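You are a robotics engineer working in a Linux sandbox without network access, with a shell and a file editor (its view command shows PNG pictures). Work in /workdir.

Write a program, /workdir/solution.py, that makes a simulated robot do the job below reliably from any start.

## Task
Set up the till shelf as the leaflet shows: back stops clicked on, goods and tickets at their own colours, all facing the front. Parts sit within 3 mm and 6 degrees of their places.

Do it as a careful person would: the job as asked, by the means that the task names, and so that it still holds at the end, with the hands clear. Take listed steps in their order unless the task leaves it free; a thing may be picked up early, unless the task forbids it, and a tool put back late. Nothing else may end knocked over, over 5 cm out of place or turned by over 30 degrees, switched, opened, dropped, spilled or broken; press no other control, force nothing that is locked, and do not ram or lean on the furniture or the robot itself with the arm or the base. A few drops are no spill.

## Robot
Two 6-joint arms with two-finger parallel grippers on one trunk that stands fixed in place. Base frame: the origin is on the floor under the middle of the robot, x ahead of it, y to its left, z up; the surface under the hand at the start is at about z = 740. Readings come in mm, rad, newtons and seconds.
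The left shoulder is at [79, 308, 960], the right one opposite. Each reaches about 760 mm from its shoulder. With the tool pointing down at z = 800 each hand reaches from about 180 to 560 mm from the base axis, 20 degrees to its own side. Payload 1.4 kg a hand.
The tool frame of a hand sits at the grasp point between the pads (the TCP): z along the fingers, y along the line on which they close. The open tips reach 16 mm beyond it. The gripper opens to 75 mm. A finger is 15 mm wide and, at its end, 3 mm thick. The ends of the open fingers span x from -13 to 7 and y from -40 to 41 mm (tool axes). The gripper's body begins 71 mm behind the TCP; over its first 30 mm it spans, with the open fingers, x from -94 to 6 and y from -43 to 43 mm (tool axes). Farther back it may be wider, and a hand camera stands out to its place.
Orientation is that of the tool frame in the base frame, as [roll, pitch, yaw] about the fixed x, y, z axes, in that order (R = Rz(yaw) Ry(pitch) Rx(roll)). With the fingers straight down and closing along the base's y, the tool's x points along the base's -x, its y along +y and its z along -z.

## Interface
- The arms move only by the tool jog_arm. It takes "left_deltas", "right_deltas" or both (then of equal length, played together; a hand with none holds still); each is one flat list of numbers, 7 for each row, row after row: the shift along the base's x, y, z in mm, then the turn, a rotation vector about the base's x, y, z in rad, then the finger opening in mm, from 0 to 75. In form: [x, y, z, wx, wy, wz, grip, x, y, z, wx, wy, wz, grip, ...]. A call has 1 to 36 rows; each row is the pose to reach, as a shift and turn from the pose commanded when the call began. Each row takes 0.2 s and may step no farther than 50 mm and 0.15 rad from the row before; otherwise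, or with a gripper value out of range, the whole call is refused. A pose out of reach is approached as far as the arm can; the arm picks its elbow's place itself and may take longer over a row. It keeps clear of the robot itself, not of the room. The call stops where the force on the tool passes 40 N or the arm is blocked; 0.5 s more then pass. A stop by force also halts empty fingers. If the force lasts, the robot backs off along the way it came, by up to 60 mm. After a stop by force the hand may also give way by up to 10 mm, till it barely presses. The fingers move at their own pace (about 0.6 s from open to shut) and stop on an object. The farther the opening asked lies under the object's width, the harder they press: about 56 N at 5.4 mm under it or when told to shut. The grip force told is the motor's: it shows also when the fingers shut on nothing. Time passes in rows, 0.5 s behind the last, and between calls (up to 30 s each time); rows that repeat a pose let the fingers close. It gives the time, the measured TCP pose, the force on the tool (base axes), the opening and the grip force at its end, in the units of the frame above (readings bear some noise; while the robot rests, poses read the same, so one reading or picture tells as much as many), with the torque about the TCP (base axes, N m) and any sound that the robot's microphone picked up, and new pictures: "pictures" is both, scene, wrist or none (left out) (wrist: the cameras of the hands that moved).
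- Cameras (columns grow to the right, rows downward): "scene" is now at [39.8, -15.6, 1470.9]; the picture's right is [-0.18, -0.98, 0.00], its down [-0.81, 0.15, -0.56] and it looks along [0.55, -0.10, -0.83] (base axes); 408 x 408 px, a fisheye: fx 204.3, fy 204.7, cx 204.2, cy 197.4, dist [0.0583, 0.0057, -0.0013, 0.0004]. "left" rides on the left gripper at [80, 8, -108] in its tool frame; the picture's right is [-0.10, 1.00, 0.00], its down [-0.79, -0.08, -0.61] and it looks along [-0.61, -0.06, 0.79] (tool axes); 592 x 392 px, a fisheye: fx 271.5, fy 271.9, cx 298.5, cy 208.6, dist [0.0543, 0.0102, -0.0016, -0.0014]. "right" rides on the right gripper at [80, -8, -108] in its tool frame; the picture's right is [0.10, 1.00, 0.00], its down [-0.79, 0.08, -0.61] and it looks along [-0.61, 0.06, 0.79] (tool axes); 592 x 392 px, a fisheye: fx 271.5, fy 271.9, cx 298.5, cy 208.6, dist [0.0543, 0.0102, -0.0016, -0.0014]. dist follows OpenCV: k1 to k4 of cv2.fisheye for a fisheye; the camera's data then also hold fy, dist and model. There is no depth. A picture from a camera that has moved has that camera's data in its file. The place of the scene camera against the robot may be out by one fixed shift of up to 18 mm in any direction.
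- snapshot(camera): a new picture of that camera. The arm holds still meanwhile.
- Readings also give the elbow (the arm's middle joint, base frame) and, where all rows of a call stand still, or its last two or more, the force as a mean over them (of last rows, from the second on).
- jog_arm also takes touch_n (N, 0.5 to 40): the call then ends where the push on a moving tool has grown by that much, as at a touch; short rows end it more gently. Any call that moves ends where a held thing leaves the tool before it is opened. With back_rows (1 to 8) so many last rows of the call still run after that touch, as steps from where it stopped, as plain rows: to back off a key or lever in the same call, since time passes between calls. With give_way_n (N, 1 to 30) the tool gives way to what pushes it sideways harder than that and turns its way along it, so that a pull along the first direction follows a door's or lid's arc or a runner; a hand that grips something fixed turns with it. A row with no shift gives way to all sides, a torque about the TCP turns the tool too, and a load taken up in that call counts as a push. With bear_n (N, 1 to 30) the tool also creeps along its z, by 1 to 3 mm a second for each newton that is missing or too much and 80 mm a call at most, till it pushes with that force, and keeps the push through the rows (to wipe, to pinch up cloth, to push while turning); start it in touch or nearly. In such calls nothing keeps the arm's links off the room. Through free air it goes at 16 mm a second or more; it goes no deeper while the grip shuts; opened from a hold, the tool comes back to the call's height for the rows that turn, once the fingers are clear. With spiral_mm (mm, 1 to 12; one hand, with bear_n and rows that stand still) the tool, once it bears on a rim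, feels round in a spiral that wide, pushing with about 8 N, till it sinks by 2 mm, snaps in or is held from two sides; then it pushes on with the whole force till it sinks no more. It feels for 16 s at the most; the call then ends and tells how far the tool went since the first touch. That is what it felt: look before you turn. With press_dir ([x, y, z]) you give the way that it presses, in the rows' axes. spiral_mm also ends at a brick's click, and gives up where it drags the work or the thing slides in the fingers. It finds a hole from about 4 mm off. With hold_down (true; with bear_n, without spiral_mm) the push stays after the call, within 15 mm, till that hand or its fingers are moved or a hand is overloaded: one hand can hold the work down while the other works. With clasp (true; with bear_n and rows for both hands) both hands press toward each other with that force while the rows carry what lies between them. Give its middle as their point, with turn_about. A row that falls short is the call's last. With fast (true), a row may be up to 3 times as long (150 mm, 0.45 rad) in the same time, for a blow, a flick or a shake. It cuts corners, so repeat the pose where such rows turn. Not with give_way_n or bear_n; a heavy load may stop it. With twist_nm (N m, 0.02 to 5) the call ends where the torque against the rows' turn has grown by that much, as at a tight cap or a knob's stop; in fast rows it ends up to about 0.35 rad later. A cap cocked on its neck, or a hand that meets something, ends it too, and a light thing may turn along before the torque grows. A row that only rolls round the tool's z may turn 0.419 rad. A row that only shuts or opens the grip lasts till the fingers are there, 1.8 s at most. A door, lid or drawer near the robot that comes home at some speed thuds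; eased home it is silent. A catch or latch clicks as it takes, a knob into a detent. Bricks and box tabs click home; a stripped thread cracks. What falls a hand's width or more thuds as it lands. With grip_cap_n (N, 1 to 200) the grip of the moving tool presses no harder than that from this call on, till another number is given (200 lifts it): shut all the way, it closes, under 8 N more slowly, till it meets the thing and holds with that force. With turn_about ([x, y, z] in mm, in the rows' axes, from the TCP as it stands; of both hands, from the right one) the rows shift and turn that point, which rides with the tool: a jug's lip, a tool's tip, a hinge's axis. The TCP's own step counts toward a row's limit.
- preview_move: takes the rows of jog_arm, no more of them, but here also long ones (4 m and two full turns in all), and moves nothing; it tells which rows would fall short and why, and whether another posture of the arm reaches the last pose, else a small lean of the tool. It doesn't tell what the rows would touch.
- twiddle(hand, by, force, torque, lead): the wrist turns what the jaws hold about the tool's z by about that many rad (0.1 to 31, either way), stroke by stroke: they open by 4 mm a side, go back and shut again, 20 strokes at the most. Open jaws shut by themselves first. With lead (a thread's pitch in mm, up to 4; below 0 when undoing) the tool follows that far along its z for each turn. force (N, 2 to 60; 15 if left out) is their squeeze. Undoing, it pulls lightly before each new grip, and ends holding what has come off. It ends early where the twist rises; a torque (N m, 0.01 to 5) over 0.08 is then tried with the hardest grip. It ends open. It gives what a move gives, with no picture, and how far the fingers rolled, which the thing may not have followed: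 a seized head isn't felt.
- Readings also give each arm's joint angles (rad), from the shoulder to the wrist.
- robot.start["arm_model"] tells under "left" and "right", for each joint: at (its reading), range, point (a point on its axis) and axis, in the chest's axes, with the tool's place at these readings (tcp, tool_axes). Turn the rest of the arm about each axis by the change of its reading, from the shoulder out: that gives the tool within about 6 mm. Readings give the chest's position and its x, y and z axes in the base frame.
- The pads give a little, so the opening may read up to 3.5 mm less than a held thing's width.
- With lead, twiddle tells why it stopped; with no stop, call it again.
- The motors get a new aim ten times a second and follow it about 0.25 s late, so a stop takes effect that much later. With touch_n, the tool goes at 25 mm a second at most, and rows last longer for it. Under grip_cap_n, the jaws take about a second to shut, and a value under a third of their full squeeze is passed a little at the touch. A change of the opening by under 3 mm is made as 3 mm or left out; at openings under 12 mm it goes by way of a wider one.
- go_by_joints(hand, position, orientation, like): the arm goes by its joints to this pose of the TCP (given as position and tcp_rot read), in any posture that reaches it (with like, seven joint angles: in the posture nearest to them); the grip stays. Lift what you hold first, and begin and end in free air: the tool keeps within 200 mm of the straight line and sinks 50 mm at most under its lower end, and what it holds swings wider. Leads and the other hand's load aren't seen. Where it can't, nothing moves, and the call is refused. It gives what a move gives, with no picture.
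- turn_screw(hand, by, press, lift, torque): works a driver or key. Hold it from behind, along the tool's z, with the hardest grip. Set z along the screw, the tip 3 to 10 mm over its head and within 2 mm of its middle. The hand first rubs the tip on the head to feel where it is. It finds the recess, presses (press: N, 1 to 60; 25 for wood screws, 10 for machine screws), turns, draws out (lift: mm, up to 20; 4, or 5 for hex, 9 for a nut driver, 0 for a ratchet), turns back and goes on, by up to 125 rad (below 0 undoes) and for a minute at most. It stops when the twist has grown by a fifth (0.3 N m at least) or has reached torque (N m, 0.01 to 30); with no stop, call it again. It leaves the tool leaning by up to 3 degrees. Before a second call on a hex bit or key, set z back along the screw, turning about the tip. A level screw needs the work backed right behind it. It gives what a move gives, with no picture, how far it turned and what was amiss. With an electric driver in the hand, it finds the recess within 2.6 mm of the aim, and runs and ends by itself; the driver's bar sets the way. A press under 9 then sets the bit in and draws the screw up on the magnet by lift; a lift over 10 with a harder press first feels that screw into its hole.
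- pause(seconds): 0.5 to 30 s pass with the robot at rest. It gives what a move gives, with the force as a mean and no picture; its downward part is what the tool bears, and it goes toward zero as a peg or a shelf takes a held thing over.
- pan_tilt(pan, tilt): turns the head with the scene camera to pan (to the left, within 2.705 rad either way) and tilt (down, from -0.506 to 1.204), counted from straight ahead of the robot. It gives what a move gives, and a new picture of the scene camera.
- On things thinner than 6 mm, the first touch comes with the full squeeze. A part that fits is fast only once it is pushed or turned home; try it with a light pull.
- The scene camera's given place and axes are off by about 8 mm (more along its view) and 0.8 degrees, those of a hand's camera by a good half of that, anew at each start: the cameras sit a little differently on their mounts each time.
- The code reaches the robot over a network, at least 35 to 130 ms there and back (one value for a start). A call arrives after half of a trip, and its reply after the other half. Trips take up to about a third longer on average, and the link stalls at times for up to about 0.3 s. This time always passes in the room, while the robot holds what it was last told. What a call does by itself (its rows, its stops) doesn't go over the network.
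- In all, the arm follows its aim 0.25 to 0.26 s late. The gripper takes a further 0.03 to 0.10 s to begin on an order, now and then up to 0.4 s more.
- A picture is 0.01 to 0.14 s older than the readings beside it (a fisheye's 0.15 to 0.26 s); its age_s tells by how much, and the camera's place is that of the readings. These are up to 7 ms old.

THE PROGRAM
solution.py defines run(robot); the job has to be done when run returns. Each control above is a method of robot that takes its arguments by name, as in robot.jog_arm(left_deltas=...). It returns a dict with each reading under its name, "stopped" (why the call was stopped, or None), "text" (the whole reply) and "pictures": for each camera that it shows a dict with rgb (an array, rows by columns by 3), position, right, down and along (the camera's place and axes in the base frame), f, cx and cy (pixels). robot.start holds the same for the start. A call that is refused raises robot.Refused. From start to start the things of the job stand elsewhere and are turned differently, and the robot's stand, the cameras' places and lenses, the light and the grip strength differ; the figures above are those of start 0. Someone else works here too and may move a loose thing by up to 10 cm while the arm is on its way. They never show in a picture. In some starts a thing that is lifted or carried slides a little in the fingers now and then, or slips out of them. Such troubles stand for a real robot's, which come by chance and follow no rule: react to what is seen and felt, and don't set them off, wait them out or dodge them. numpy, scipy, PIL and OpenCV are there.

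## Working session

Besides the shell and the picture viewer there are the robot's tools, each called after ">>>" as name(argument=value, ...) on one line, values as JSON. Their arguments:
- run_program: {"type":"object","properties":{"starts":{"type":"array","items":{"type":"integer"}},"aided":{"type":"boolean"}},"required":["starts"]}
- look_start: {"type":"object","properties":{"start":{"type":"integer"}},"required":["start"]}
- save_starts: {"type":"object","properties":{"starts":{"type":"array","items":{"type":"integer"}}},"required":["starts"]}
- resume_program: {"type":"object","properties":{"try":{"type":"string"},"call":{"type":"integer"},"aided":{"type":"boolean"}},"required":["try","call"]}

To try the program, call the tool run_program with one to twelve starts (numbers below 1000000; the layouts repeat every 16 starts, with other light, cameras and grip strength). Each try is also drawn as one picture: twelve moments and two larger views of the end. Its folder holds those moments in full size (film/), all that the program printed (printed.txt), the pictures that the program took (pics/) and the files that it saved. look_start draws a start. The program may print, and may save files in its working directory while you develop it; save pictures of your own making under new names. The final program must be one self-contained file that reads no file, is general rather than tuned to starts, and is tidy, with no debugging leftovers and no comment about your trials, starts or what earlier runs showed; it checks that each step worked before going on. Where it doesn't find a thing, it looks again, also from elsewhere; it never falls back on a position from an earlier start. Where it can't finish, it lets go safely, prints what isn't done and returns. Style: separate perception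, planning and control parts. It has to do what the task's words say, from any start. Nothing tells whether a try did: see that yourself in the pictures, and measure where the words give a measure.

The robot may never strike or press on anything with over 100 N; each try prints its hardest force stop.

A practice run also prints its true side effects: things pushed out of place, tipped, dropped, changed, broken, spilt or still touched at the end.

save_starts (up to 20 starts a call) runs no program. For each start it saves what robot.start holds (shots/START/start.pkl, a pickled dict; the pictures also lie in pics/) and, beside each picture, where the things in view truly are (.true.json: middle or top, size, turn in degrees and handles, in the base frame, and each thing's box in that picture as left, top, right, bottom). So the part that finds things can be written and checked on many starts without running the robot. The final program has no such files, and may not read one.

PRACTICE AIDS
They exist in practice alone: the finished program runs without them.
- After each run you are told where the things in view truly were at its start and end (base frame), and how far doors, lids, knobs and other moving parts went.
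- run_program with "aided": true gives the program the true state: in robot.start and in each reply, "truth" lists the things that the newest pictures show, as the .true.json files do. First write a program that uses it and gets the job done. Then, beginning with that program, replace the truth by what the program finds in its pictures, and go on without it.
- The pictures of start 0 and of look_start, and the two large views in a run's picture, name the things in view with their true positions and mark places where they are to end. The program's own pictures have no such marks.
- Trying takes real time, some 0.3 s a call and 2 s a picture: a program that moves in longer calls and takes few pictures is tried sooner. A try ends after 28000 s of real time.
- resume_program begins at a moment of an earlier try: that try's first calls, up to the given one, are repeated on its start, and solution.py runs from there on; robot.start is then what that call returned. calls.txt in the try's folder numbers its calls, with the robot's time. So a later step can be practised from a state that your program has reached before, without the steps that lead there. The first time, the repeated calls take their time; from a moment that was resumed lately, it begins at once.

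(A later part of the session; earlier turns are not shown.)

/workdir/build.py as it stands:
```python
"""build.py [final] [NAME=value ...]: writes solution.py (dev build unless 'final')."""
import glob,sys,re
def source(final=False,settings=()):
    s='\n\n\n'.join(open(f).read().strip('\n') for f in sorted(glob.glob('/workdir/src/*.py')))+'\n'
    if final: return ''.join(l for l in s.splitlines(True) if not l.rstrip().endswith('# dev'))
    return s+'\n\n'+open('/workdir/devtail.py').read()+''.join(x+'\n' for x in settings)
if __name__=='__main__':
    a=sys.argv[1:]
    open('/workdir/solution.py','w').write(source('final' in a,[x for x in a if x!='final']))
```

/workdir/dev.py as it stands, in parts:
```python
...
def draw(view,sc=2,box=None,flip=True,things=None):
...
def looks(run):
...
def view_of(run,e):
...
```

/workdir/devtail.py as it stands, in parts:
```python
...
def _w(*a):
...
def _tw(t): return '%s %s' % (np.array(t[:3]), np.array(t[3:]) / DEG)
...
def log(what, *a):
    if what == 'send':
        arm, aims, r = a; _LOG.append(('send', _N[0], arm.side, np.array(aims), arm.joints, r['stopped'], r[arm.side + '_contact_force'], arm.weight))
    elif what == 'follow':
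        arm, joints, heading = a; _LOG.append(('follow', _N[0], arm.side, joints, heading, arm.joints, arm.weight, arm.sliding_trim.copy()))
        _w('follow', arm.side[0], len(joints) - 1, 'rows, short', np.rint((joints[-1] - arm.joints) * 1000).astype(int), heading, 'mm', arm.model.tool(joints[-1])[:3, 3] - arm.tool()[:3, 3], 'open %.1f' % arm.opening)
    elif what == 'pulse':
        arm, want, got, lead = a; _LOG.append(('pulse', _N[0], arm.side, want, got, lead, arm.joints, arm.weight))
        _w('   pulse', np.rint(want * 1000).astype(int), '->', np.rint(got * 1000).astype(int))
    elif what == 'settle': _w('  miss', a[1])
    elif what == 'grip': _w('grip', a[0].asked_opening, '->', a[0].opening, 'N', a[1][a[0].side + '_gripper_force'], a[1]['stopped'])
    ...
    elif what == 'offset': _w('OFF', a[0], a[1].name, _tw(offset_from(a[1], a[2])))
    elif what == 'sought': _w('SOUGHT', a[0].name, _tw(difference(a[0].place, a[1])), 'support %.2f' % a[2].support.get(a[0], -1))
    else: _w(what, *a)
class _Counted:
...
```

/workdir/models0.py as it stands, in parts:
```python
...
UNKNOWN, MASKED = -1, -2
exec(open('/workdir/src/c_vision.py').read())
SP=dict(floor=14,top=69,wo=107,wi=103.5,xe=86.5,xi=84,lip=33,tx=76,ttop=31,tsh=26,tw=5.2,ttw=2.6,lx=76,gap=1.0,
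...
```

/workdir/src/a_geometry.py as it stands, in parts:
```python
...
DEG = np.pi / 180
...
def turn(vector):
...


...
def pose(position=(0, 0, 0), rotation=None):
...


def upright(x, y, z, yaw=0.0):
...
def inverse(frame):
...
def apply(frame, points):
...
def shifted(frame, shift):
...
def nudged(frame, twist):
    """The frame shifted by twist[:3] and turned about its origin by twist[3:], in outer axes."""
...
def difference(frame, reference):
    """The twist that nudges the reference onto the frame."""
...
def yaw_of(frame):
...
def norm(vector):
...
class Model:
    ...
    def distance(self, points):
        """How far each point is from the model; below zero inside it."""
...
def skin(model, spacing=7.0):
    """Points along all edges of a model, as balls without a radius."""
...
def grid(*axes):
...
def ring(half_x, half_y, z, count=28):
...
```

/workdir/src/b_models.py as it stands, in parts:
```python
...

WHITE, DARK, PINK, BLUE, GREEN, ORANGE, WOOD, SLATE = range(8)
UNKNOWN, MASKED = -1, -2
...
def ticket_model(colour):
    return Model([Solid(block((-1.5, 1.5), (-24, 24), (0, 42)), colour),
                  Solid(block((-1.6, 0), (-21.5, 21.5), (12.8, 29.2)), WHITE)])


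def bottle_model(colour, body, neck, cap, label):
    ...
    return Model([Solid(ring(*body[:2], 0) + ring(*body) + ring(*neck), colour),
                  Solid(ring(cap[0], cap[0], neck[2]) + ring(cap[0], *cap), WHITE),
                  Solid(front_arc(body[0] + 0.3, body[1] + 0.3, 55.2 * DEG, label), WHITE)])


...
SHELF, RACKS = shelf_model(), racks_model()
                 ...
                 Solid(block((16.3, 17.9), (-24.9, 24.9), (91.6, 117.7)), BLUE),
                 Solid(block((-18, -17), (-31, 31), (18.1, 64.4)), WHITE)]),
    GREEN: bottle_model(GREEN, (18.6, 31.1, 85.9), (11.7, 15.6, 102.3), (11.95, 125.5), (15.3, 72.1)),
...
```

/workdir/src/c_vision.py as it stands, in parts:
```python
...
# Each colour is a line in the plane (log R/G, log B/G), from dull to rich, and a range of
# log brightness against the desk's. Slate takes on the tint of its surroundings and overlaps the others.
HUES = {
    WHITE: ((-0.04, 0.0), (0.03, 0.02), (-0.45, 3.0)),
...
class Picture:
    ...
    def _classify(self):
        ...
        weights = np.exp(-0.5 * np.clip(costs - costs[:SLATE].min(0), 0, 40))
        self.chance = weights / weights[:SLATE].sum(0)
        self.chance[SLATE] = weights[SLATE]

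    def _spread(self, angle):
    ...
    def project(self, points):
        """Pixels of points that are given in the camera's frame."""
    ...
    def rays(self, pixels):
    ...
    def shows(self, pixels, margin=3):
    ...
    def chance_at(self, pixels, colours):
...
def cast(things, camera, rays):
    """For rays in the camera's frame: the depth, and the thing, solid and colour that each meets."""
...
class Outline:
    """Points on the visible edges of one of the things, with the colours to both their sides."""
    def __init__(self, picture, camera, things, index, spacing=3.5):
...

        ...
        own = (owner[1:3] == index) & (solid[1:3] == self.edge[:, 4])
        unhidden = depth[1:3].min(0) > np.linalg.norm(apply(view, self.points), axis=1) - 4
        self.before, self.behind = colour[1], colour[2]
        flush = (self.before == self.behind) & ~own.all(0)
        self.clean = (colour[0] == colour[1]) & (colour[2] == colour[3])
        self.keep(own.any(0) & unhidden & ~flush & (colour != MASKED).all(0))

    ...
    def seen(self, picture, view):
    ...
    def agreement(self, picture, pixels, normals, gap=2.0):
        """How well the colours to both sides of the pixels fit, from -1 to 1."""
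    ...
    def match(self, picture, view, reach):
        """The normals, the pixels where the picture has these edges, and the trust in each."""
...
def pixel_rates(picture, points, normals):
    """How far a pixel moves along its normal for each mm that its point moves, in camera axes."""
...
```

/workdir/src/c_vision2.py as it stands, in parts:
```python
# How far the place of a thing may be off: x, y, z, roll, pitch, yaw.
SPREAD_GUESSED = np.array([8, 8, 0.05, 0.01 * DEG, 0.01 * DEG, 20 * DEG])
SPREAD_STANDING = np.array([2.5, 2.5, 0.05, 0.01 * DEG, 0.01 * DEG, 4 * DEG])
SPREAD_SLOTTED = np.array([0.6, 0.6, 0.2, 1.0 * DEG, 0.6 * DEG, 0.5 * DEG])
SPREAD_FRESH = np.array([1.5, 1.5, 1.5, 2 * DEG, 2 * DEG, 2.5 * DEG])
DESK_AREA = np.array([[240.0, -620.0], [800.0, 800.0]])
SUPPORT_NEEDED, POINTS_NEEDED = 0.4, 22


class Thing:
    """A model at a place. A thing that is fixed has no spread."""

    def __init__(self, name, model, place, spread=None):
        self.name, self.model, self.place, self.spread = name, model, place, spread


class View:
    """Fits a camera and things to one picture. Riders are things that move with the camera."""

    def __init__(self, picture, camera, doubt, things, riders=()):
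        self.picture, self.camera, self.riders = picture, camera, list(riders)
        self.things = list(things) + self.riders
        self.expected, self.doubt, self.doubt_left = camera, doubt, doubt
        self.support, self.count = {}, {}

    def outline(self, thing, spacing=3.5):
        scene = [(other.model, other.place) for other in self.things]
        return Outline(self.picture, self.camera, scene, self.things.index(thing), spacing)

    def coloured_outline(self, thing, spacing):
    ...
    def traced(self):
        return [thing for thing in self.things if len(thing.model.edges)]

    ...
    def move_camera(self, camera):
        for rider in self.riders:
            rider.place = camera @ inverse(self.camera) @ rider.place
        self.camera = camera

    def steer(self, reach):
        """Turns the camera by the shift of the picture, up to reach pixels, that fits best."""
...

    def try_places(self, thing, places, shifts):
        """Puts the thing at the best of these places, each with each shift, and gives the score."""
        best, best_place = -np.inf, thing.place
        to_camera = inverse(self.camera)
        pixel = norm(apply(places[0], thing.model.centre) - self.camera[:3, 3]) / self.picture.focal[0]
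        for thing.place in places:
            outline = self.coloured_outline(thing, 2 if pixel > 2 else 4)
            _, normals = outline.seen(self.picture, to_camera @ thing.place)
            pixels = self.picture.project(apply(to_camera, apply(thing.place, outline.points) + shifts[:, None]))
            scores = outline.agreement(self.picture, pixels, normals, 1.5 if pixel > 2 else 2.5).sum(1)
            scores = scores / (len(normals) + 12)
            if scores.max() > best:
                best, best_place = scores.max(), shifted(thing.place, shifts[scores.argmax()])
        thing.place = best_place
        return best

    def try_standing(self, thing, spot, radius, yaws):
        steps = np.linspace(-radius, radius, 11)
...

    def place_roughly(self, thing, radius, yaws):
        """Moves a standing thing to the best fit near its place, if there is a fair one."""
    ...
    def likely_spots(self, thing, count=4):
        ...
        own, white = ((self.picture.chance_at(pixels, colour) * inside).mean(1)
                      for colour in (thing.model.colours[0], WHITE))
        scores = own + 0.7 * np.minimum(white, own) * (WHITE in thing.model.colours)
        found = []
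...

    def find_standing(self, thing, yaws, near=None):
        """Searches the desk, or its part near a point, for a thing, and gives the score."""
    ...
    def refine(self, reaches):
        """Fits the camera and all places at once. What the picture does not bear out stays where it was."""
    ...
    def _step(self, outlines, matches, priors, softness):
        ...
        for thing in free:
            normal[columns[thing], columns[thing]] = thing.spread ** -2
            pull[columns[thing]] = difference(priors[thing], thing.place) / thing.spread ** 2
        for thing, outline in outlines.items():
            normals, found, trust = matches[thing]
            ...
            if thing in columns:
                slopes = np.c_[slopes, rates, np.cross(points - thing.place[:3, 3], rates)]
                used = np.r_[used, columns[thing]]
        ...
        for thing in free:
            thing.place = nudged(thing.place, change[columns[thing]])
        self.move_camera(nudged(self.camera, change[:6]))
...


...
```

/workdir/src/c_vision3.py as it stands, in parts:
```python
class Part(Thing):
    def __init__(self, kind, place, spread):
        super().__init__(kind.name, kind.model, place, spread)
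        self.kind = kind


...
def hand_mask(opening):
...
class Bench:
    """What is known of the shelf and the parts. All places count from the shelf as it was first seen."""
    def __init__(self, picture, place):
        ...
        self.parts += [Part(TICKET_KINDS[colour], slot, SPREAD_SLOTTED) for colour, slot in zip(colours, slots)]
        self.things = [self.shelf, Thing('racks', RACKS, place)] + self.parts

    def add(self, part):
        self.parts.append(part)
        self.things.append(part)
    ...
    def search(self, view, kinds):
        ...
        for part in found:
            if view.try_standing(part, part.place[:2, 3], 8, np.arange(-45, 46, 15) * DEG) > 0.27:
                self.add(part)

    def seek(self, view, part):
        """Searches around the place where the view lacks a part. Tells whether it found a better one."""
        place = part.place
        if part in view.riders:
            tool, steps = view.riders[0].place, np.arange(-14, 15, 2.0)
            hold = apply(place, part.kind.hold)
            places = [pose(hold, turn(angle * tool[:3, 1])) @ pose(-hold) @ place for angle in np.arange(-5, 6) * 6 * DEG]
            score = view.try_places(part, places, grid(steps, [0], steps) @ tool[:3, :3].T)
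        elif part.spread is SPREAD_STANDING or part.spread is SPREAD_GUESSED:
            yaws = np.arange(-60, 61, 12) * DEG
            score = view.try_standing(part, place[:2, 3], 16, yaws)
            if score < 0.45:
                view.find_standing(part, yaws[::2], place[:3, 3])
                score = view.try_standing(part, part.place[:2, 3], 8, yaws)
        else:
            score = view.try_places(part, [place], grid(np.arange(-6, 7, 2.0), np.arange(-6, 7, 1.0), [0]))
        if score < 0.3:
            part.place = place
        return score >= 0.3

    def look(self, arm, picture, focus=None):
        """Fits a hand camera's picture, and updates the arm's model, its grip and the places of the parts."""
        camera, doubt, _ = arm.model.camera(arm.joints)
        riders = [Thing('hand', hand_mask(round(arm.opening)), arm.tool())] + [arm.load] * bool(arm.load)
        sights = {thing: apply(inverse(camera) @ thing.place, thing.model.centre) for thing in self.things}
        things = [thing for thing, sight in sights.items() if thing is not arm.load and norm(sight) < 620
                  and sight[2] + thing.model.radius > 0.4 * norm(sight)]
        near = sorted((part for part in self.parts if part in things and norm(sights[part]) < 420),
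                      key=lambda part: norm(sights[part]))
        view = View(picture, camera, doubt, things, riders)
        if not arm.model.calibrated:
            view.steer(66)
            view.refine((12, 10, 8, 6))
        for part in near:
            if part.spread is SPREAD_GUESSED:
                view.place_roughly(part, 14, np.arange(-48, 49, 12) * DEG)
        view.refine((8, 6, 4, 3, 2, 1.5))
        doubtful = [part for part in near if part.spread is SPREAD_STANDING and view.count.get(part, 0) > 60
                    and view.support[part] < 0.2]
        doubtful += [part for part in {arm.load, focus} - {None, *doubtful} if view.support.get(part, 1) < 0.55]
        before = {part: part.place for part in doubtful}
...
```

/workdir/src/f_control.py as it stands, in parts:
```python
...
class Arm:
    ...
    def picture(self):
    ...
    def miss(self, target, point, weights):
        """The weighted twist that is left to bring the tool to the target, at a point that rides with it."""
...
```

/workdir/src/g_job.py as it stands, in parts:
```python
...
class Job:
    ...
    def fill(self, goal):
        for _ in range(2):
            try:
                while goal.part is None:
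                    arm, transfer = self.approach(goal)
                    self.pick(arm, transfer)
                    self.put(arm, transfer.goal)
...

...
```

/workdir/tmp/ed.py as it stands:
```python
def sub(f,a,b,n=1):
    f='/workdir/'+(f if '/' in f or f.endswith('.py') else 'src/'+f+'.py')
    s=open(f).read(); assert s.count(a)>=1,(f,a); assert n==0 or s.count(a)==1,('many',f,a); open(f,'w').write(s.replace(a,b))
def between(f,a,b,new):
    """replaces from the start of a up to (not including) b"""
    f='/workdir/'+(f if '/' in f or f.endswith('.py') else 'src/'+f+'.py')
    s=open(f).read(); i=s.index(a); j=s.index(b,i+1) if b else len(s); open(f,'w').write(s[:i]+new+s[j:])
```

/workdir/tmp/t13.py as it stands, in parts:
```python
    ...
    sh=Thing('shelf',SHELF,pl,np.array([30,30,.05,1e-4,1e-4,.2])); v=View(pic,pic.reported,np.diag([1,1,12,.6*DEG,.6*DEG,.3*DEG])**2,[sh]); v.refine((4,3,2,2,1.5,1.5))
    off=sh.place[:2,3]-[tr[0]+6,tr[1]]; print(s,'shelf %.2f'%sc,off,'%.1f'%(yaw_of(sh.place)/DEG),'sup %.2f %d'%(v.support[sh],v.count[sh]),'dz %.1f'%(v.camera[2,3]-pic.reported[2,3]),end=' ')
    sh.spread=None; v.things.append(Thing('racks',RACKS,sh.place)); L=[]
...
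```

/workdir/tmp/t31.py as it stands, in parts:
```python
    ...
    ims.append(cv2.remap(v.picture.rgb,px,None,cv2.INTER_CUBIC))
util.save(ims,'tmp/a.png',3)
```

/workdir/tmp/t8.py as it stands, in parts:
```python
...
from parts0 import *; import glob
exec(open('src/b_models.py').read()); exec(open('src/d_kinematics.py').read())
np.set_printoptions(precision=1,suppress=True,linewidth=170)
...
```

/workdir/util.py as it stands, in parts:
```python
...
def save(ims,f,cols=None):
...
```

```bash
cd /workdir; python - <<'E'
import sys; sys.path.insert(0,'tmp')
from ed import *
sub('b_models','WHITE, DARK, PINK, BLUE, GREEN, ORANGE, WOOD, SLATE = range(8)','WHITE, DARK, PINK, BLUE, GREEN, ORANGE, WOOD, SLATE, PALE = range(9)')
sub('b_models','(12.8, 29.2)), WHITE)','(12.8, 29.2)), PALE)')
sub('b_models','ring(cap[0], *cap), WHITE)','ring(cap[0], *cap), PALE)')
sub('b_models','55.2 * DEG, label), WHITE)','55.2 * DEG, label), PALE)')
sub('b_models','(18.1, 64.4)), WHITE)','(18.1, 64.4)), PALE)')
sub('c_vision',"# log brightness against the desk's. Slate takes on the tint of its surroundings and overlaps the others.",
"# log brightness against the desk's. Slate takes on the tint of its surroundings and overlaps the\n# others. So does pale, which stands for white in any light and goes by the lack of hue alone.")
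sub('c_vision',"""        self.chance = weights / weights[:SLATE].sum(0)
        self.chance[SLATE] = weights[SLATE]
""","""        pale = 1 / (1 + np.sum(hue ** 2, 2) ** 2 / 0.3 ** 4)
        self.chance = np.concatenate([weights[:SLATE] / weights[:SLATE].sum(0), [weights[SLATE], pale]])
""")
sub('c_vision',"""        self.clean = (colour[0] == colour[1]) & (colour[2] == colour[3])
""","""        alike = np.isin(colour[1:3], (WHITE, SLATE, PALE)).all(0) & (colour[1:3] == PALE).any(0)
        self.behind = np.where(alike, self.before, self.behind)
        self.clean = (colour[0] == colour[1]) & (colour[2] == colour[3])
""")
between('c_vision2','# How far the place','DESK_AREA','''# How far the place of a thing may be off: x, y, z, roll, pitch, yaw.
SPREAD_GUESSED = np.array([8, 8, 0.05, 0.01 * DEG, 0.01 * DEG, 20 * DEG])
SPREAD_STANDING = np.array([2.5, 2.5, 0.05, 0.01 * DEG, 0.01 * DEG, 4 * DEG])
SPREAD_SLOTTED = np.array([1.0, 1.0, 0.2, 1.0 * DEG, 0.8 * DEG, 0.7 * DEG])
SPREAD_RELEASED = np.array([1.5, 1.5, 1.5, 1.5 * DEG, 2 * DEG, 2.5 * DEG])
SPREAD_HELD = np.array([0.7, 0.4, 0.7, 0.6 * DEG, 1.2 * DEG, 0.8 * DEG])
SPREAD_SLIPPED = np.array([3.0, 0.4, 3.0, 0.6 * DEG, 5 * DEG, 1.0 * DEG])
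''')
between('c_vision2','class Thing:','    def outline(self','''class Thing:
    """A model at a place. A fit may take it from its anchor, or else from its last place, by its spread
    about its pivot. A thing that is fixed has no spread."""

    def __init__(self, name, model, place, spread=None):
        self.name, self.model, self.place, self.spread = name, model, place, spread
        self.anchor, self.pivot = None, pose()


class View:
    """Fits a camera and things to one picture. Riders are things that move with the camera."""

    def __init__(self, picture, camera, doubt, things, riders=(), fitted=None):
        self.picture, self.camera, self.riders = picture, camera, list(riders)
        self.things, self.fitted = list(things) + self.riders, fitted
        self.expected, self.doubt, self.doubt_left = camera, doubt, doubt
        self.support, self.count = {}, {}

''')
sub('c_vision2',"return [thing for thing in self.things if len(thing.model.edges)]","return [thing for thing in self.fitted or self.things if len(thing.model.edges)]")
sub('c_vision2',"""            rider.place = camera @ inverse(self.camera) @ rider.place
""","""            rider.place = camera @ inverse(self.camera) @ rider.place
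            if rider.anchor is not None:
                rider.anchor = camera @ inverse(self.camera) @ rider.anchor
""")
sub('c_vision2',"""            scores = outline.agreement(self.picture, pixels, normals, 1.5 if pixel > 2 else 2.5).sum(1)
            scores = scores / (len(normals) + 12)
""","""            gaps = {max(1.5, gap / pixel) for gap in (1.2, 3.5)}
            scores = sum(outline.agreement(self.picture, pixels, normals, gap).sum(1) for gap in gaps)
            scores = scores / len(gaps) / (len(normals) + 12)
""")
sub('c_vision2',"""                      for colour in (thing.model.colours[0], WHITE))
        scores = own + 0.7 * np.minimum(white, own) * (WHITE in thing.model.colours)""","""                      for colour in (thing.model.colours[0], PALE))
        scores = own + 0.7 * np.minimum(white, own) * (PALE in thing.model.colours)""")
sub('c_vision2',"""            for _ in range(2):
                misses = self._step(outlines, matches, {thing: frame(thing) @ before[thing] for thing in before},
                                    max(0.5, reach / 3))
""","""            for _ in range(2):
                priors = {thing: frame(thing) @ before[thing] if thing.anchor is None else thing.anchor
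                          for thing in outlines}
                misses = self._step(outlines, matches, priors, max(0.5, reach / 3))
""")
sub('c_vision2',"""            normal[columns[thing], columns[thing]] = thing.spread ** -2
            pull[columns[thing]] = difference(priors[thing], thing.place) / thing.spread ** 2
""","""            axes = np.kron(np.eye(2), thing.place[:3, :3] if thing in self.riders else np.eye(3))
            firmness = axes / thing.spread ** 2 @ axes.T
            normal[np.ix_(columns[thing], columns[thing])] = firmness
            pull[columns[thing]] = firmness @ difference(priors[thing] @ thing.pivot, thing.place @ thing.pivot)
""")
sub('c_vision2',"np.cross(points - thing.place[:3, 3], rates)]","np.cross(points - (thing.place @ thing.pivot)[:3, 3], rates)]")
sub('c_vision2',"thing.place = nudged(thing.place, change[columns[thing]])","thing.place = nudged(thing.place @ thing.pivot, change[columns[thing]]) @ inverse(thing.pivot)")
sub('c_vision3','''        super().__init__(kind.name, kind.model, place, spread)
        self.kind = kind
''','''        super().__init__(kind.name, kind.model, place)
        self.kind = kind
        self.expect(spread)

    def expect(self, spread, anchor=None):
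        """Sets how the part may move from now on. One that is held turns about the point where it is held."""
        self.spread, self.anchor = spread, anchor
        self.pivot = pose(self.kind.hold * (spread is SPREAD_HELD or spread is SPREAD_SLIPPED))

    def loose(self):
        return self.spread is SPREAD_GUESSED or self.spread is SPREAD_STANDING

    def overlaps(self, other):
        core = self.model.centre + 0.7 * (self.kind.skin[:, :3] - self.model.centre)
        return other.model.distance(apply(inverse(other.place) @ self.place, core)).min() < 0
''')
sub('c_vision3','''        self.things = [self.shelf, Thing('racks', RACKS, place)] + self.parts
''','''        self.things = [self.shelf, Thing('racks', RACKS, place)] + self.parts
        for part in self.parts:
            part.expect(SPREAD_SLOTTED, part.place)
''')
sub('c_vision3','''            if view.try_standing(part, part.place[:2, 3], 8, np.arange(-45, 46, 15) * DEG) > 0.27:
                self.add(part)
''','''            score = view.try_standing(part, part.place[:2, 3], 8, np.arange(-45, 46, 15) * DEG)
            if score > 0.27 and not any(part.overlaps(thing) for thing in self.things):
                self.add(part)
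''')
between('c_vision3','    def seek(self',None,'''    def seek(self, view, part):
        """Searches around a part's place for a better fit, and tells whether there is one."""
        state = part.place, part.spread, part.anchor
        others = [thing for thing in view.things if thing not in view.riders]
        trial = View(view.picture, view.camera, view.doubt_left, others, view.riders, [part])
        strained = False
        if part in view.riders:
            strained = np.abs(difference(inverse(part.anchor @ part.pivot) @ part.place @ part.pivot, pose())
                              / part.spread).max() > 2.5
            steps = np.arange(-14, 15, 2.0)
            places = [part.place @ part.pivot @ pose(rotation=turn((0, angle, 0))) @ inverse(part.pivot)
                      for angle in np.arange(-30, 31, 6) * DEG]
            if not view.shows(part) or not strained:
                trial.try_places(part, places, grid(steps, [0], steps) @ part.place[:3, :3].T)
            part.expect(SPREAD_SLIPPED)
        elif part.loose():
            yaws = np.arange(-60, 61, 12) * DEG
            if trial.try_standing(part, part.place[:2, 3], 15, yaws) < 0.4:
                trial.find_standing(part, yaws[::2], state[0][:3, 3])
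                trial.try_standing(part, part.place[:2, 3], 8, yaws)
            part.expect(SPREAD_GUESSED)
        else:
            trial.try_places(part, [part.place], grid(np.arange(-6, 7, 2), np.arange(-6, 7, 1), np.arange(-12, 13, 2)))
            part.expect(SPREAD_RELEASED)
        trial.refine((6, 4, 3, 2, 1.5))
        gain = trial.support.get(part, 0) - view.support.get(part, 0)
        better = trial.shows(part) and gain > (-0.03 if strained else 0.08)
        log('sought', part, state[0], view, trial, better)  # dev
        trial.move_camera(view.camera)
        if better:
            part.expect(state[1], part.place if part in view.riders else None)
        else:
            part.place = state[0]
            part.expect(*state[1:])
        return better

    def look(self, arm, picture, focus=None):
        """Fits a hand camera's picture, and updates the arm's model, its grip and the places of the parts."""
        camera, doubt, _ = arm.model.camera(arm.joints)
        riders = [Thing('hand', hand_mask(round(arm.opening)), arm.tool())]
        if arm.load:
            arm.load.expect(SPREAD_HELD, arm.tool() @ arm.first_grip)
            riders.append(arm.load)
        sights = {thing: apply(inverse(camera) @ thing.place, thing.model.centre) for thing in self.things}
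        things = [thing for thing, sight in sights.items() if thing is not arm.load and norm(sight) < 620
                  and sight[2] + thing.model.radius > 0.4 * norm(sight)]
        near = sorted((part for part in self.parts if part in things and norm(sights[part]) < 420),
                      key=lambda part: norm(sights[part]))
        view = View(picture, camera, doubt, things, riders)
        if not arm.model.calibrated:
            view.steer(66)
            view.refine((12, 10, 8, 6))
        for part in near:
            if part.spread is SPREAD_GUESSED:
                view.place_roughly(part, 14, np.arange(-48, 49, 12) * DEG)
        view.refine((8, 6, 4, 3, 2, 1.5))
        doubtful = [part for part in near if part is focus
                    or part.loose() and view.count.get(part, 0) > 60 and view.support[part] < 0.2]
        if [part for part in doubtful + riders[1:] if self.seek(view, part)]:
            view.refine((4, 3, 2, 1.5))
        log('look', arm, view, camera, focus)  # dev
        if any(view.shows(thing) for thing in things):
            arm.model.learn(arm.joints, view)
            arm.model.calibrated |= view.shows(self.shelf)
        if arm.load:
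            to_tool = arm.model.mount @ inverse(view.camera)
            arm.grip, arm.first_grip = to_tool @ arm.load.place, to_tool @ arm.load.anchor
        for part in near:
            if part.spread is SPREAD_GUESSED and view.shows(part):
                part.expect(SPREAD_STANDING)
        return view
''')
sub('devtail.py',"    elif what == 'sought': _w('SOUGHT', a[0].name, _tw(difference(a[0].place, a[1])), 'support %.2f' % a[2].support.get(a[0], -1))",
"    elif what == 'sought':\n        if a[4]: _w('SOUGHT', a[0].name, _tw(difference(a[0].place, a[1])), 'support %.2f -> %.2f' % (a[2].support.get(a[0], -1), a[3].support[a[0]]))")
E
cat > tmp/replay.py <<'E'
"""replay.py run lo hi: re-runs Bench.look on logged pictures (logged camera predictions), carrying the grip"""
import sys; sys.path.insert(0,'/workdir')
from dev import *
import dev
def _p(*a): print(*a)
dev._w=_p; dev._N[0]=0
run=glob.glob('runs/'+sys.argv[1].replace('/','_start'))[0]; L=looks(run); lo,hi=int(sys.argv[2]),int(sys.argv[3]); foc=sys.argv[4] if len(sys.argv)>4 else None
class FM:
    calibrated=True
    def camera(s,j): return s.cam,s.doubt,None
    def learn(s,j,v): pass
class FA:
    load=None; first_grip=None; joints=None; weight=0
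    def tool(s): return s.model.cam@inverse(s.model.mount)
A=FA(); A.model=FM(); prev=None; ims=[]
for n,e in L.items():
    if not lo<=n<=hi: continue
    _,n,side,q,op,mount,cam0,doubt,cam,left,grip,things,w,f=e
    v=view_of(run,e); B=Bench.__new__(Bench); B.things=[t for t in v.things if t.name!='hand']; B.parts=[t for t in B.things if isinstance(t,Part)]
    B.shelf=([t for t in B.things if t.name=='shelf']+[None])[0]
    for p in B.parts: p.expect(SPREAD_STANDING if p.spread[0]==2.5 else SPREAD_GUESSED if p.spread[0]==8 else SPREAD_SLOTTED)
    A.side=side; A.opening=op; A.model.cam,A.model.doubt,A.model.mount=cam0,doubt,mount
    A.load=v.riders[1] if len(v.riders)>1 else None
    if A.load:
        if prev is None: A.grip=A.first_grip=grip; g0=grip
        A.load.place=A.tool()@A.grip
    prev=A.load; focus=None
    if foc and not A.load: focus=min((p for p in B.parts if foc in p.name),key=lambda p:norm(p.place[:3,3]-A.tool()[:3,3]),default=None)
    t0=time.time(); lg=dev.log; dev.log=lambda what,*a: lg(what,*a) if what=='sought' else None
    view=B.look(A,v.picture,focus); dev.log=lg
    t=A.load or focus
    print(n,'%.1fs'%(time.time()-t0),'shelf %.2f'%view.support.get(B.shelf,-1), t and (t.name,'%.2f/%d'%(view.support.get(t,-1),view.count.get(t,0))), dev._tw(difference(inverse(g0)@A.grip,pose())) if A.load else t and (t.place[:3,3],'%.1f'%(yaw_of(t.place)/DEG)))
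    ims.append(cv2.resize(draw(view,2),None,fx=.5,fy=.5,interpolation=cv2.INTER_AREA))
util.save(ims[:6],'tmp/a.png',3)
E
python tmp/replay.py 018/1 429 480 ticket; python tmp/replay.py 018/0 354 384 pink;  python tmp/replay.py 018/5 235 250 pink; python tmp/replay.py 018/5 355 374 pink;python tmp/replay.py 018/0 484 484 'blue t'
```

```text
429 0.3s shelf 0.65 ('green ticket', '0.74/70') (array([532.8, 183.5, 747.2]), '-1.8')
431 0.3s shelf 0.40 ('green ticket', '0.72/141') (array([533.3, 183.7, 747.3]), '-1.6')
435 0.7s shelf 0.86 ('green ticket', '0.65/159') [ 0.3  0.2 -0.1] [-0.1 -0.7  0.0]
SOUGHT green ticket [-3.7 -0.1  1.5] [ 0.1 18.5 -0.1] support 0.56 -> 0.70
438 1.1s shelf 0.80 ('green ticket', '0.71/113') [-3.7  0.1  1.7] [-0.0 18.1 -0.0]
440 0.6s shelf 0.83 ('green ticket', '0.74/138') [-3.7  0.2  1.7] [ 0.0 18.0  0.0]
447 0.6s shelf 0.80 ('green ticket', '0.73/122') [-3.7  0.1  1.7] [-0.1 18.0  0.0]
454 0.6s shelf 0.84 ('green ticket', '0.73/126') [-3.7  0.2  1.7] [ 0.0 18.1  0.0]
456 0.7s shelf 0.79 ('green ticket', '0.71/138') [-3.7  0.2  1.7] [ 0.1 18.0 -0.0]
460 0.7s shelf 0.82 ('green ticket', '0.76/138') [-3.8  0.1  1.7] [-0.0 18.0  0.0]
464 0.7s shelf 0.83 ('green ticket', '0.76/137') [-3.8  0.1  1.7] [-0.1 18.0 -0.0]
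471 0.6s shelf 0.83 ('green ticket', '0.72/119') [-3.7  0.1  1.7] [-0.1 17.9  0.0]
478 0.6s shelf 0.81 ('green ticket', '0.76/136') [-3.8  0.1  1.7] [-0.0 18.0  0.0]
480 0.7s shelf 0.80 ('green ticket', '0.68/138') [-3.8  0.1  1.7] [ 0.0 18.0  0.1]
354 0.6s shelf 0.85 ('pink bottle', '0.95/50') (array([535.4,  35.4, 763.4]), '-0.9')
SOUGHT pink bottle [-0.2 -0.2  0.1] [  0.0   0.0 -56.6] support 0.60 -> 0.90
356 1.0s shelf 0.99 ('pink bottle', '0.90/111') (array([ 627.6, -363.8,  740.0]), '-13.5')
SOUGHT pink bottle [-0.2  0.0  0.1] [  0.0   0.0 -58.7] support 0.57 -> 0.77
358 0.9s shelf 0.98 ('pink bottle', '0.77/173') (array([ 627.7, -363.5,  740.0]), '-13.1')
362 0.6s shelf 0.75 ('pink bottle', '0.50/146') [0.1 0.1 0.2] [ 0.1 -0.1  0.0]
366 0.6s shelf 0.69 ('pink bottle', '0.55/119') [-0.2 -0.2  0.2] [-0.0  0.0 -0.0]
368 0.6s shelf 0.66 ('pink bottle', '0.52/131') [ 0.0 -0.0  0.1] [ 0.0 -0.0  0.0]
375 0.6s shelf 0.63 ('pink bottle', '0.52/145') [-0.1 -0.3  0.2] [-0.1  0.0 -0.1]
377 0.5s shelf 0.64 ('pink bottle', '0.49/147') [ 0.0 -0.3  0.1] [-0.1 -0.0 -0.1]
379 0.6s shelf 0.77 ('pink bottle', '0.50/112') [-0.1 -0.4  0.1] [-0.1  0.1 -0.0]
382 0.6s shelf 0.69 ('pink bottle', '0.52/128') [-0.0 -0.1  0.1] [-0.0  0.0 -0.0]
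384 0.5s shelf 0.78 ('pink bottle', '0.53/120') [ 0.0 -0.1  0.1] [ 0.0  0.0 -0.0]
235 0.3s shelf 0.87 ('pink bottle', '0.86/102') (array([503.9, 191.5, 740.0]), '-26.1')
237 0.4s shelf 0.89 ('pink bottle', '0.84/135') (array([504.0, 191.4, 740.0]), '-23.3')
SOUGHT pink bottle [18.6 -2.5  0.6] [-1.2 -9.3 -0.2] support 0.40 -> 0.67
241 0.7s shelf 0.72 ('pink bottle', '0.70/109') [18.8 -3.4  1.1] [-1.7 -9.7 -0.7]
243 0.5s shelf 0.73 ('pink bottle', '0.77/107') [18.8 -3.5  1.0] [-1.7 -9.7 -0.6]
245 0.5s shelf 0.65 ('pink bottle', '0.77/108') [18.9 -3.5  1.1] [-1.8 -9.7 -0.6]
248 0.5s shelf 0.70 ('pink bottle', '0.76/106') [19.0 -3.4  1.1] [-1.7 -9.8 -0.6]
250 0.6s shelf 0.71 ('pink bottle', '0.72/107') [18.9 -3.0  0.9] [-1.5 -9.7 -0.6]
355 0.2s shelf -1.00 ('pink bottle', '0.05/126') (array([658.1,  14.7, 739.8]), '-4.1')
SOUGHT pink bottle [-0.7  0.4  0.0] [ -0.0   0.0 -46.2] support 0.64 -> 0.75
368 0.1s shelf -1.00 ('pink bottle', '0.74/129') (array([665.1,  24.0, 740.0]), '-3.5')
370 0.1s shelf -1.00 ('pink bottle', '0.62/106') (array([665.7,  22.9, 740.0]), '-55.8')
372 0.1s shelf -1.00 ('pink bottle', '0.82/146') (array([667.7,  23.0, 740.0]), '-3.1')
374 0.1s shelf -1.00 ('pink bottle', '0.74/126') (array([667.3,  22.9, 740.0]), '-3.1')
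SOUGHT blue ticket [ 1.5 -0.3 -9.8] [-0.2 -1.0 -0.3] support 0.50 -> 0.98
484 0.9s shelf 0.86 ('blue ticket', '0.98/65') (array([441.7, -35.7, 747.0]), '-1.0')
```

```bash
cd /workdir; cat > tmp/t32.py <<'E'
import sys; sys.path.insert(0,'/workdir')
from dev import *
run='runs/018_start5'; L=looks(run); ims=[]
for n in (355,370):
    v=view_of(run,L[n]); p=min((t for t in v.things if t.name=='pink bottle'),key=lambda t:norm(t.place[:3,3]-v.camera[:3,3])); v.fitted=[p]
    v.camera=v.expected=L[n][6]
    print(np.sqrt(np.diag(v.doubt))*[1,1,1,57,57,57])
    ims.append(draw(v,2)[300:,350:850]); P=p.place
    for y in range(-60,61,12): print(y,'%.2f'%v.try_standing(p,P[:2,3],15,[y*DEG]),p.place[:2,3],end='; ')
    print(); v.try_standing(p,P[:2,3],15,np.arange(-60,61,12)*DEG); ims.append(draw(v,2)[300:,350:850]); p.spread=SPREAD_GUESSED
    v.refine((6,4,3,2,1.5)); print(v.support[p],p.place[:3,3],yaw_of(p.place)/DEG); ims.append(draw(v,2)[300:,350:850])
util.save(ims,'tmp/a.png',3)
E
python tmp/t32.py
```

```text
[2.8 3.3 4.6 0.5 0.7 0.5]
-60 0.29 [673.1  17.7]; -48 0.29 [673.1  20.7]; -36 0.29 [673.1  14.7]; -24 0.33 [673.1  17.7]; -12 0.41 [673.1  17.7]; 0 0.40 [673.1  17.7]; 12 0.33 [673.1  17.7]; 24 0.31 [673.1  17.7]; 36 0.34 [673.1  17.7]; 48 0.32 [673.1  17.7]; 60 0.35 [673.1  17.7]; 
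0.7905709878737185 [663.0  21.8 740.0] -3.1402456394476763
[4.5 5.6 2.9 0.6 0.6 0.9]
-60 0.60 [663.0  20.0]; -48 0.53 [663.0  20.0]; -36 0.49 [663.0  20.0]; -24 0.48 [663.0  20.0]; -12 0.54 [663.0  20.0]; 0 0.48 [663.0  20.0]; 12 0.45 [663.0  23.0]; 24 0.43 [663.0  20.0]; 36 0.48 [663.0  20.0]; 48 0.47 [663.0  20.0]; 60 0.42 [663.0  20.0]; 
0.5248262639528117 [664.5  20.4 740.0] -61.40363330470514
```

View /workdir/tmp/a.png

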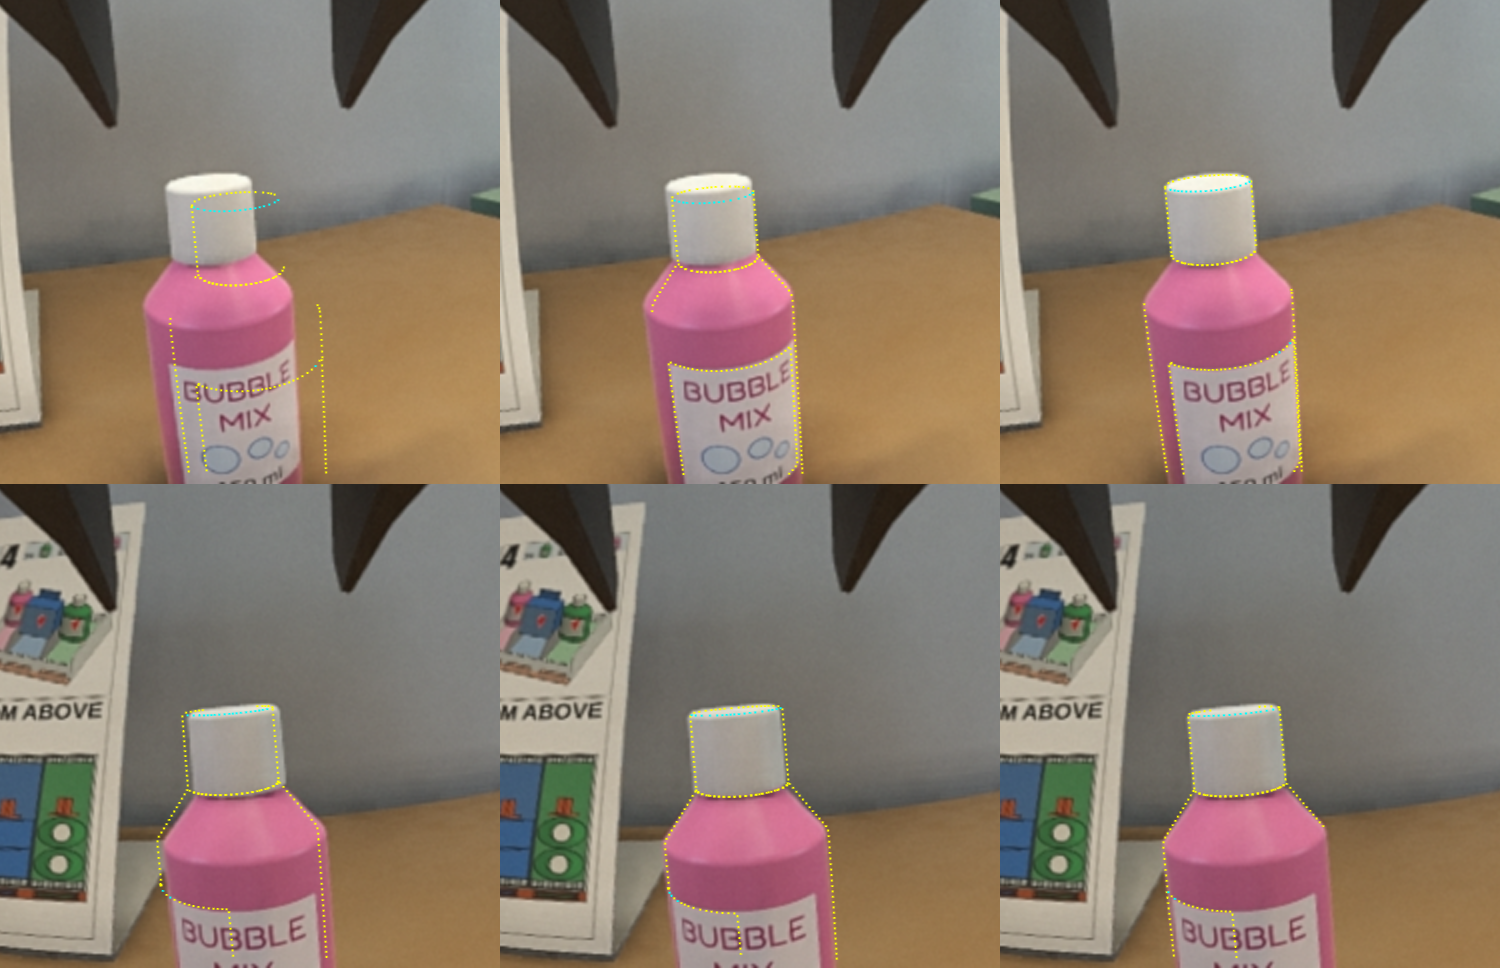

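```bash
cd /workdir; python - <<'E'
import sys; sys.path.insert(0,'tmp')
from ed import *
sub('c_vision',"unhidden = depth[1:3].min(0) > np.linalg.norm(apply(view, self.points), axis=1) - 4","unhidden = np.all(own | (depth[1:3] > np.linalg.norm(apply(view, self.points), axis=1) - 4), 0)")
sub('c_vision2','''    def outline(self, thing, spacing=3.5):
        scene = [(other.model, other.place) for other in self.things]
        return Outline(self.picture, self.camera, scene, self.things.index(thing), spacing)
''','''    def scene(self):
        return [(thing.model, thing.place) for thing in self.things]

    def outline(self, thing, spacing=3.5):
        return Outline(self.picture, self.camera, self.scene(), self.things.index(thing), spacing)

    def colour_fit(self, thing):
        """How well the colours of the thing's faces fit the picture, from 0 to 1."""
        corners = self.picture.project(apply(inverse(self.camera) @ thing.place, thing.model.points))
        pixels = grid(*np.linspace(corners.min(0), corners.max(0), 22).T)
        pixels = pixels[self.picture.shows(pixels)]
        _, owner, _, colour = cast(self.scene(), self.camera, self.picture.rays(pixels))
        own = owner == self.things.index(thing)
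        return self.picture.chance_at(pixels[own], colour[own]).sum() / (own.sum() + 3)
''')
between('c_vision2','    def try_places','    def try_standing','''    def try_places(self, thing, places, shifts):
        """Puts the thing at the best of these places, each with each shift, and gives its outline's score."""
        to_camera, results = inverse(self.camera), []
        pixel = norm(apply(places[0], thing.model.centre) - self.camera[:3, 3]) / self.picture.focal[0]
        gaps = {max(1.5, gap / pixel) for gap in (1.2, 3.5)}
        for thing.place in places:
            outline = self.coloured_outline(thing, 2 if pixel > 2 else 4)
            _, normals = outline.seen(self.picture, to_camera @ thing.place)
            pixels = self.picture.project(apply(to_camera, apply(thing.place, outline.points) + shifts[:, None]))
            scores = sum(outline.agreement(self.picture, pixels, normals, gap).sum(1) for gap in gaps)
            score = scores.max() / len(gaps) / (len(normals) + 12)
            thing.place = shifted(thing.place, shifts[scores.argmax()])
            results.append((score + self.colour_fit(thing), score, thing.place))
        _, score, thing.place = max(results, key=lambda result: result[0])
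        return score

''')
sub('c_vision3','''        state = part.place, part.spread, part.anchor
        others = [thing for thing in view.things if thing not in view.riders]
        trial = View(view.picture, view.camera, view.doubt_left, others, view.riders, [part])
''','''        state = part.place, part.spread, part.anchor
        merit = view.support.get(part, 0) + view.colour_fit(part)
        others = [thing for thing in view.things if thing not in view.riders]
        placed = any(view.shows(thing) for thing in others if thing is not part)
        trial = View(view.picture, view.camera, view.doubt_left if placed else view.doubt, others, view.riders, [part])
''')
sub('c_vision3','''        gain = trial.support.get(part, 0) - view.support.get(part, 0)
        better = trial.shows(part) and gain > (-0.03 if strained else 0.08)
        log('sought', part, state[0], view, trial, better)  # dev
        trial.move_camera(view.camera)
        if better:
            part.expect(state[1], part.place if part in view.riders else None)
        else:
''','''        better = trial.shows(part) and trial.support[part] + trial.colour_fit(part) > merit + (-0.03 if strained else 0.12)
        log('sought', part, state[0], view, trial, better)  # dev
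        if better:
            view.camera = trial.camera
            part.expect(state[1], part.place if part in view.riders else None)
        else:
            trial.move_camera(view.camera)
''')
E
python tmp/replay.py 018/5 355 374 pink; cat > tmp/t33.py <<'E'
import sys; sys.path.insert(0,'/workdir')
from dev import *
# residuals per ticket edge in mm, in the ticket's frame, for looks with the ticket in its rack or freshly held
R={}
for run in ('runs/018_start0','runs/018_start1'):
    L=looks(run); was=None
    for n,e in L.items():
        v=view_of(run,e); load=v.riders[1] if len(v.riders)>1 else None
        T=[t for t in v.things if 'ticket' in t.name and norm(t.place[:3,3]-v.camera[:3,3])<175 and (t.place[1,3]>150 if not load else t is load and was is None)]
        was=load
        for t in T:
            if load: t.place=v.camera@inverse(e[5])@e[10]; t.spread=np.array([1,1,1,.02,.003,.02])
            else: t.place=upright(*t.place[:2,3],748,yaw_of(t.place)); t.spread=np.array([2,2,1,.01,.003,.02])
            v.refine((4,3,2,1.5)); o=v.outline(t,2); view=inverse(v.camera)@t.place; nr,found,trust=o.match(v.picture,view,2.5); px,_=o.seen(v.picture,view)
            _,rates=pixel_rates(v.picture,apply(view,o.points),nr); rates=rates@view[:3,:3]; miss=np.sum((found-px)*nr,1)
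            out=[]
            for name,m,ax in (('top',(o.points[:,2]>41.9)&(o.points[:,0]>0),2),('foot',o.points[:,2]<.1,2),('lt',np.abs(o.points[:,2]-29.2)<.01,2),('lb',np.abs(o.points[:,2]-12.8)<.01,2),('l+',np.abs(o.points[:,1]-21.5)<.01,1),('l-',np.abs(o.points[:,1]+21.5)<.01,1),('s+',o.points[:,1]>23.99,1),('s-',o.points[:,1]<-23.99,1)):
                m=m&(trust>.1)&(np.abs(rates[:,ax])>.5); out.append('%s %5.2f'%(name,np.median(miss[m]/rates[m,ax])) if m.sum()>3 else name+'     .')
            print(run[-1],n,t.name[:5],'held' if load else 'rack','%.2f'%v.support[t],' '.join(out),'z %.1f'%t.place[2,3])
E
python tmp/t33.py
```

```text
SOUGHT pink bottle [6.0 6.6 0.2] [0.0 0.0 0.9] support 0.05 -> 0.73
355 0.4s shelf -1.00 ('pink bottle', '0.73/140') (array([663.4,  21.6, 740.0]), '-3.1')
368 0.2s shelf -1.00 ('pink bottle', '0.76/155') (array([668.8,  25.4, 740.0]), '-2.9')
SOUGHT pink bottle [ 0.5  0.0 -0.0] [ 0.0  0.0 54.0] support 0.55 -> 0.67
370 0.1s shelf -1.00 ('pink bottle', '0.66/137') (array([665.6,  23.0, 740.0]), '-3.6')
372 0.1s shelf -1.00 ('pink bottle', '0.82/150') (array([667.7,  23.0, 740.0]), '-3.1')
374 0.1s shelf -1.00 ('pink bottle', '0.78/148') (array([667.1,  22.9, 740.0]), '-2.3')
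0 11 blue  rack 0.95 top  0.11 foot     . lt -0.33 lb     . l+     . l- -0.06 s+     . s- -0.02 z 748.6
0 31 blue  rack 0.80 top  0.07 foot     . lt -0.12 lb -0.91 l+  0.92 l-  0.09 s+ -0.26 s- -0.00 z 748.5
0 31 green rack 0.90 top  0.15 foot     . lt -0.35 lb  0.60 l+ -0.19 l-  0.17 s+  0.01 s- -0.17 z 748.2
0 70 blue  rack 0.86 top -0.10 foot     . lt -0.15 lb -3.78 l+ -0.05 l- -2.32 s+  0.27 s-  0.18 z 747.9Traceback (most recent call last):
  File "/workdir/tmp/t33.py", line 14, in <module>
    v.refine((4,3,2,1.5)); o=v.outline(t,2); view=inverse(v.camera)@t.place; nr,found,trust=o.match(v.picture,view,2.5); px,_=o.seen(v.picture,view)
                                                                                            ~~~~~~~^^^^^^^^^^^^^^^^^^^^
  File "SRC", line 506, in match
  File "SRC", line 506, in <genexpr>
cv2.error: OpenCV(4.12.0) /io/opencv/modules/imgproc/src/imgwarp.cpp:1703: error: (-215:Assertion failed) !_map1.empty() in function 'remap'
```

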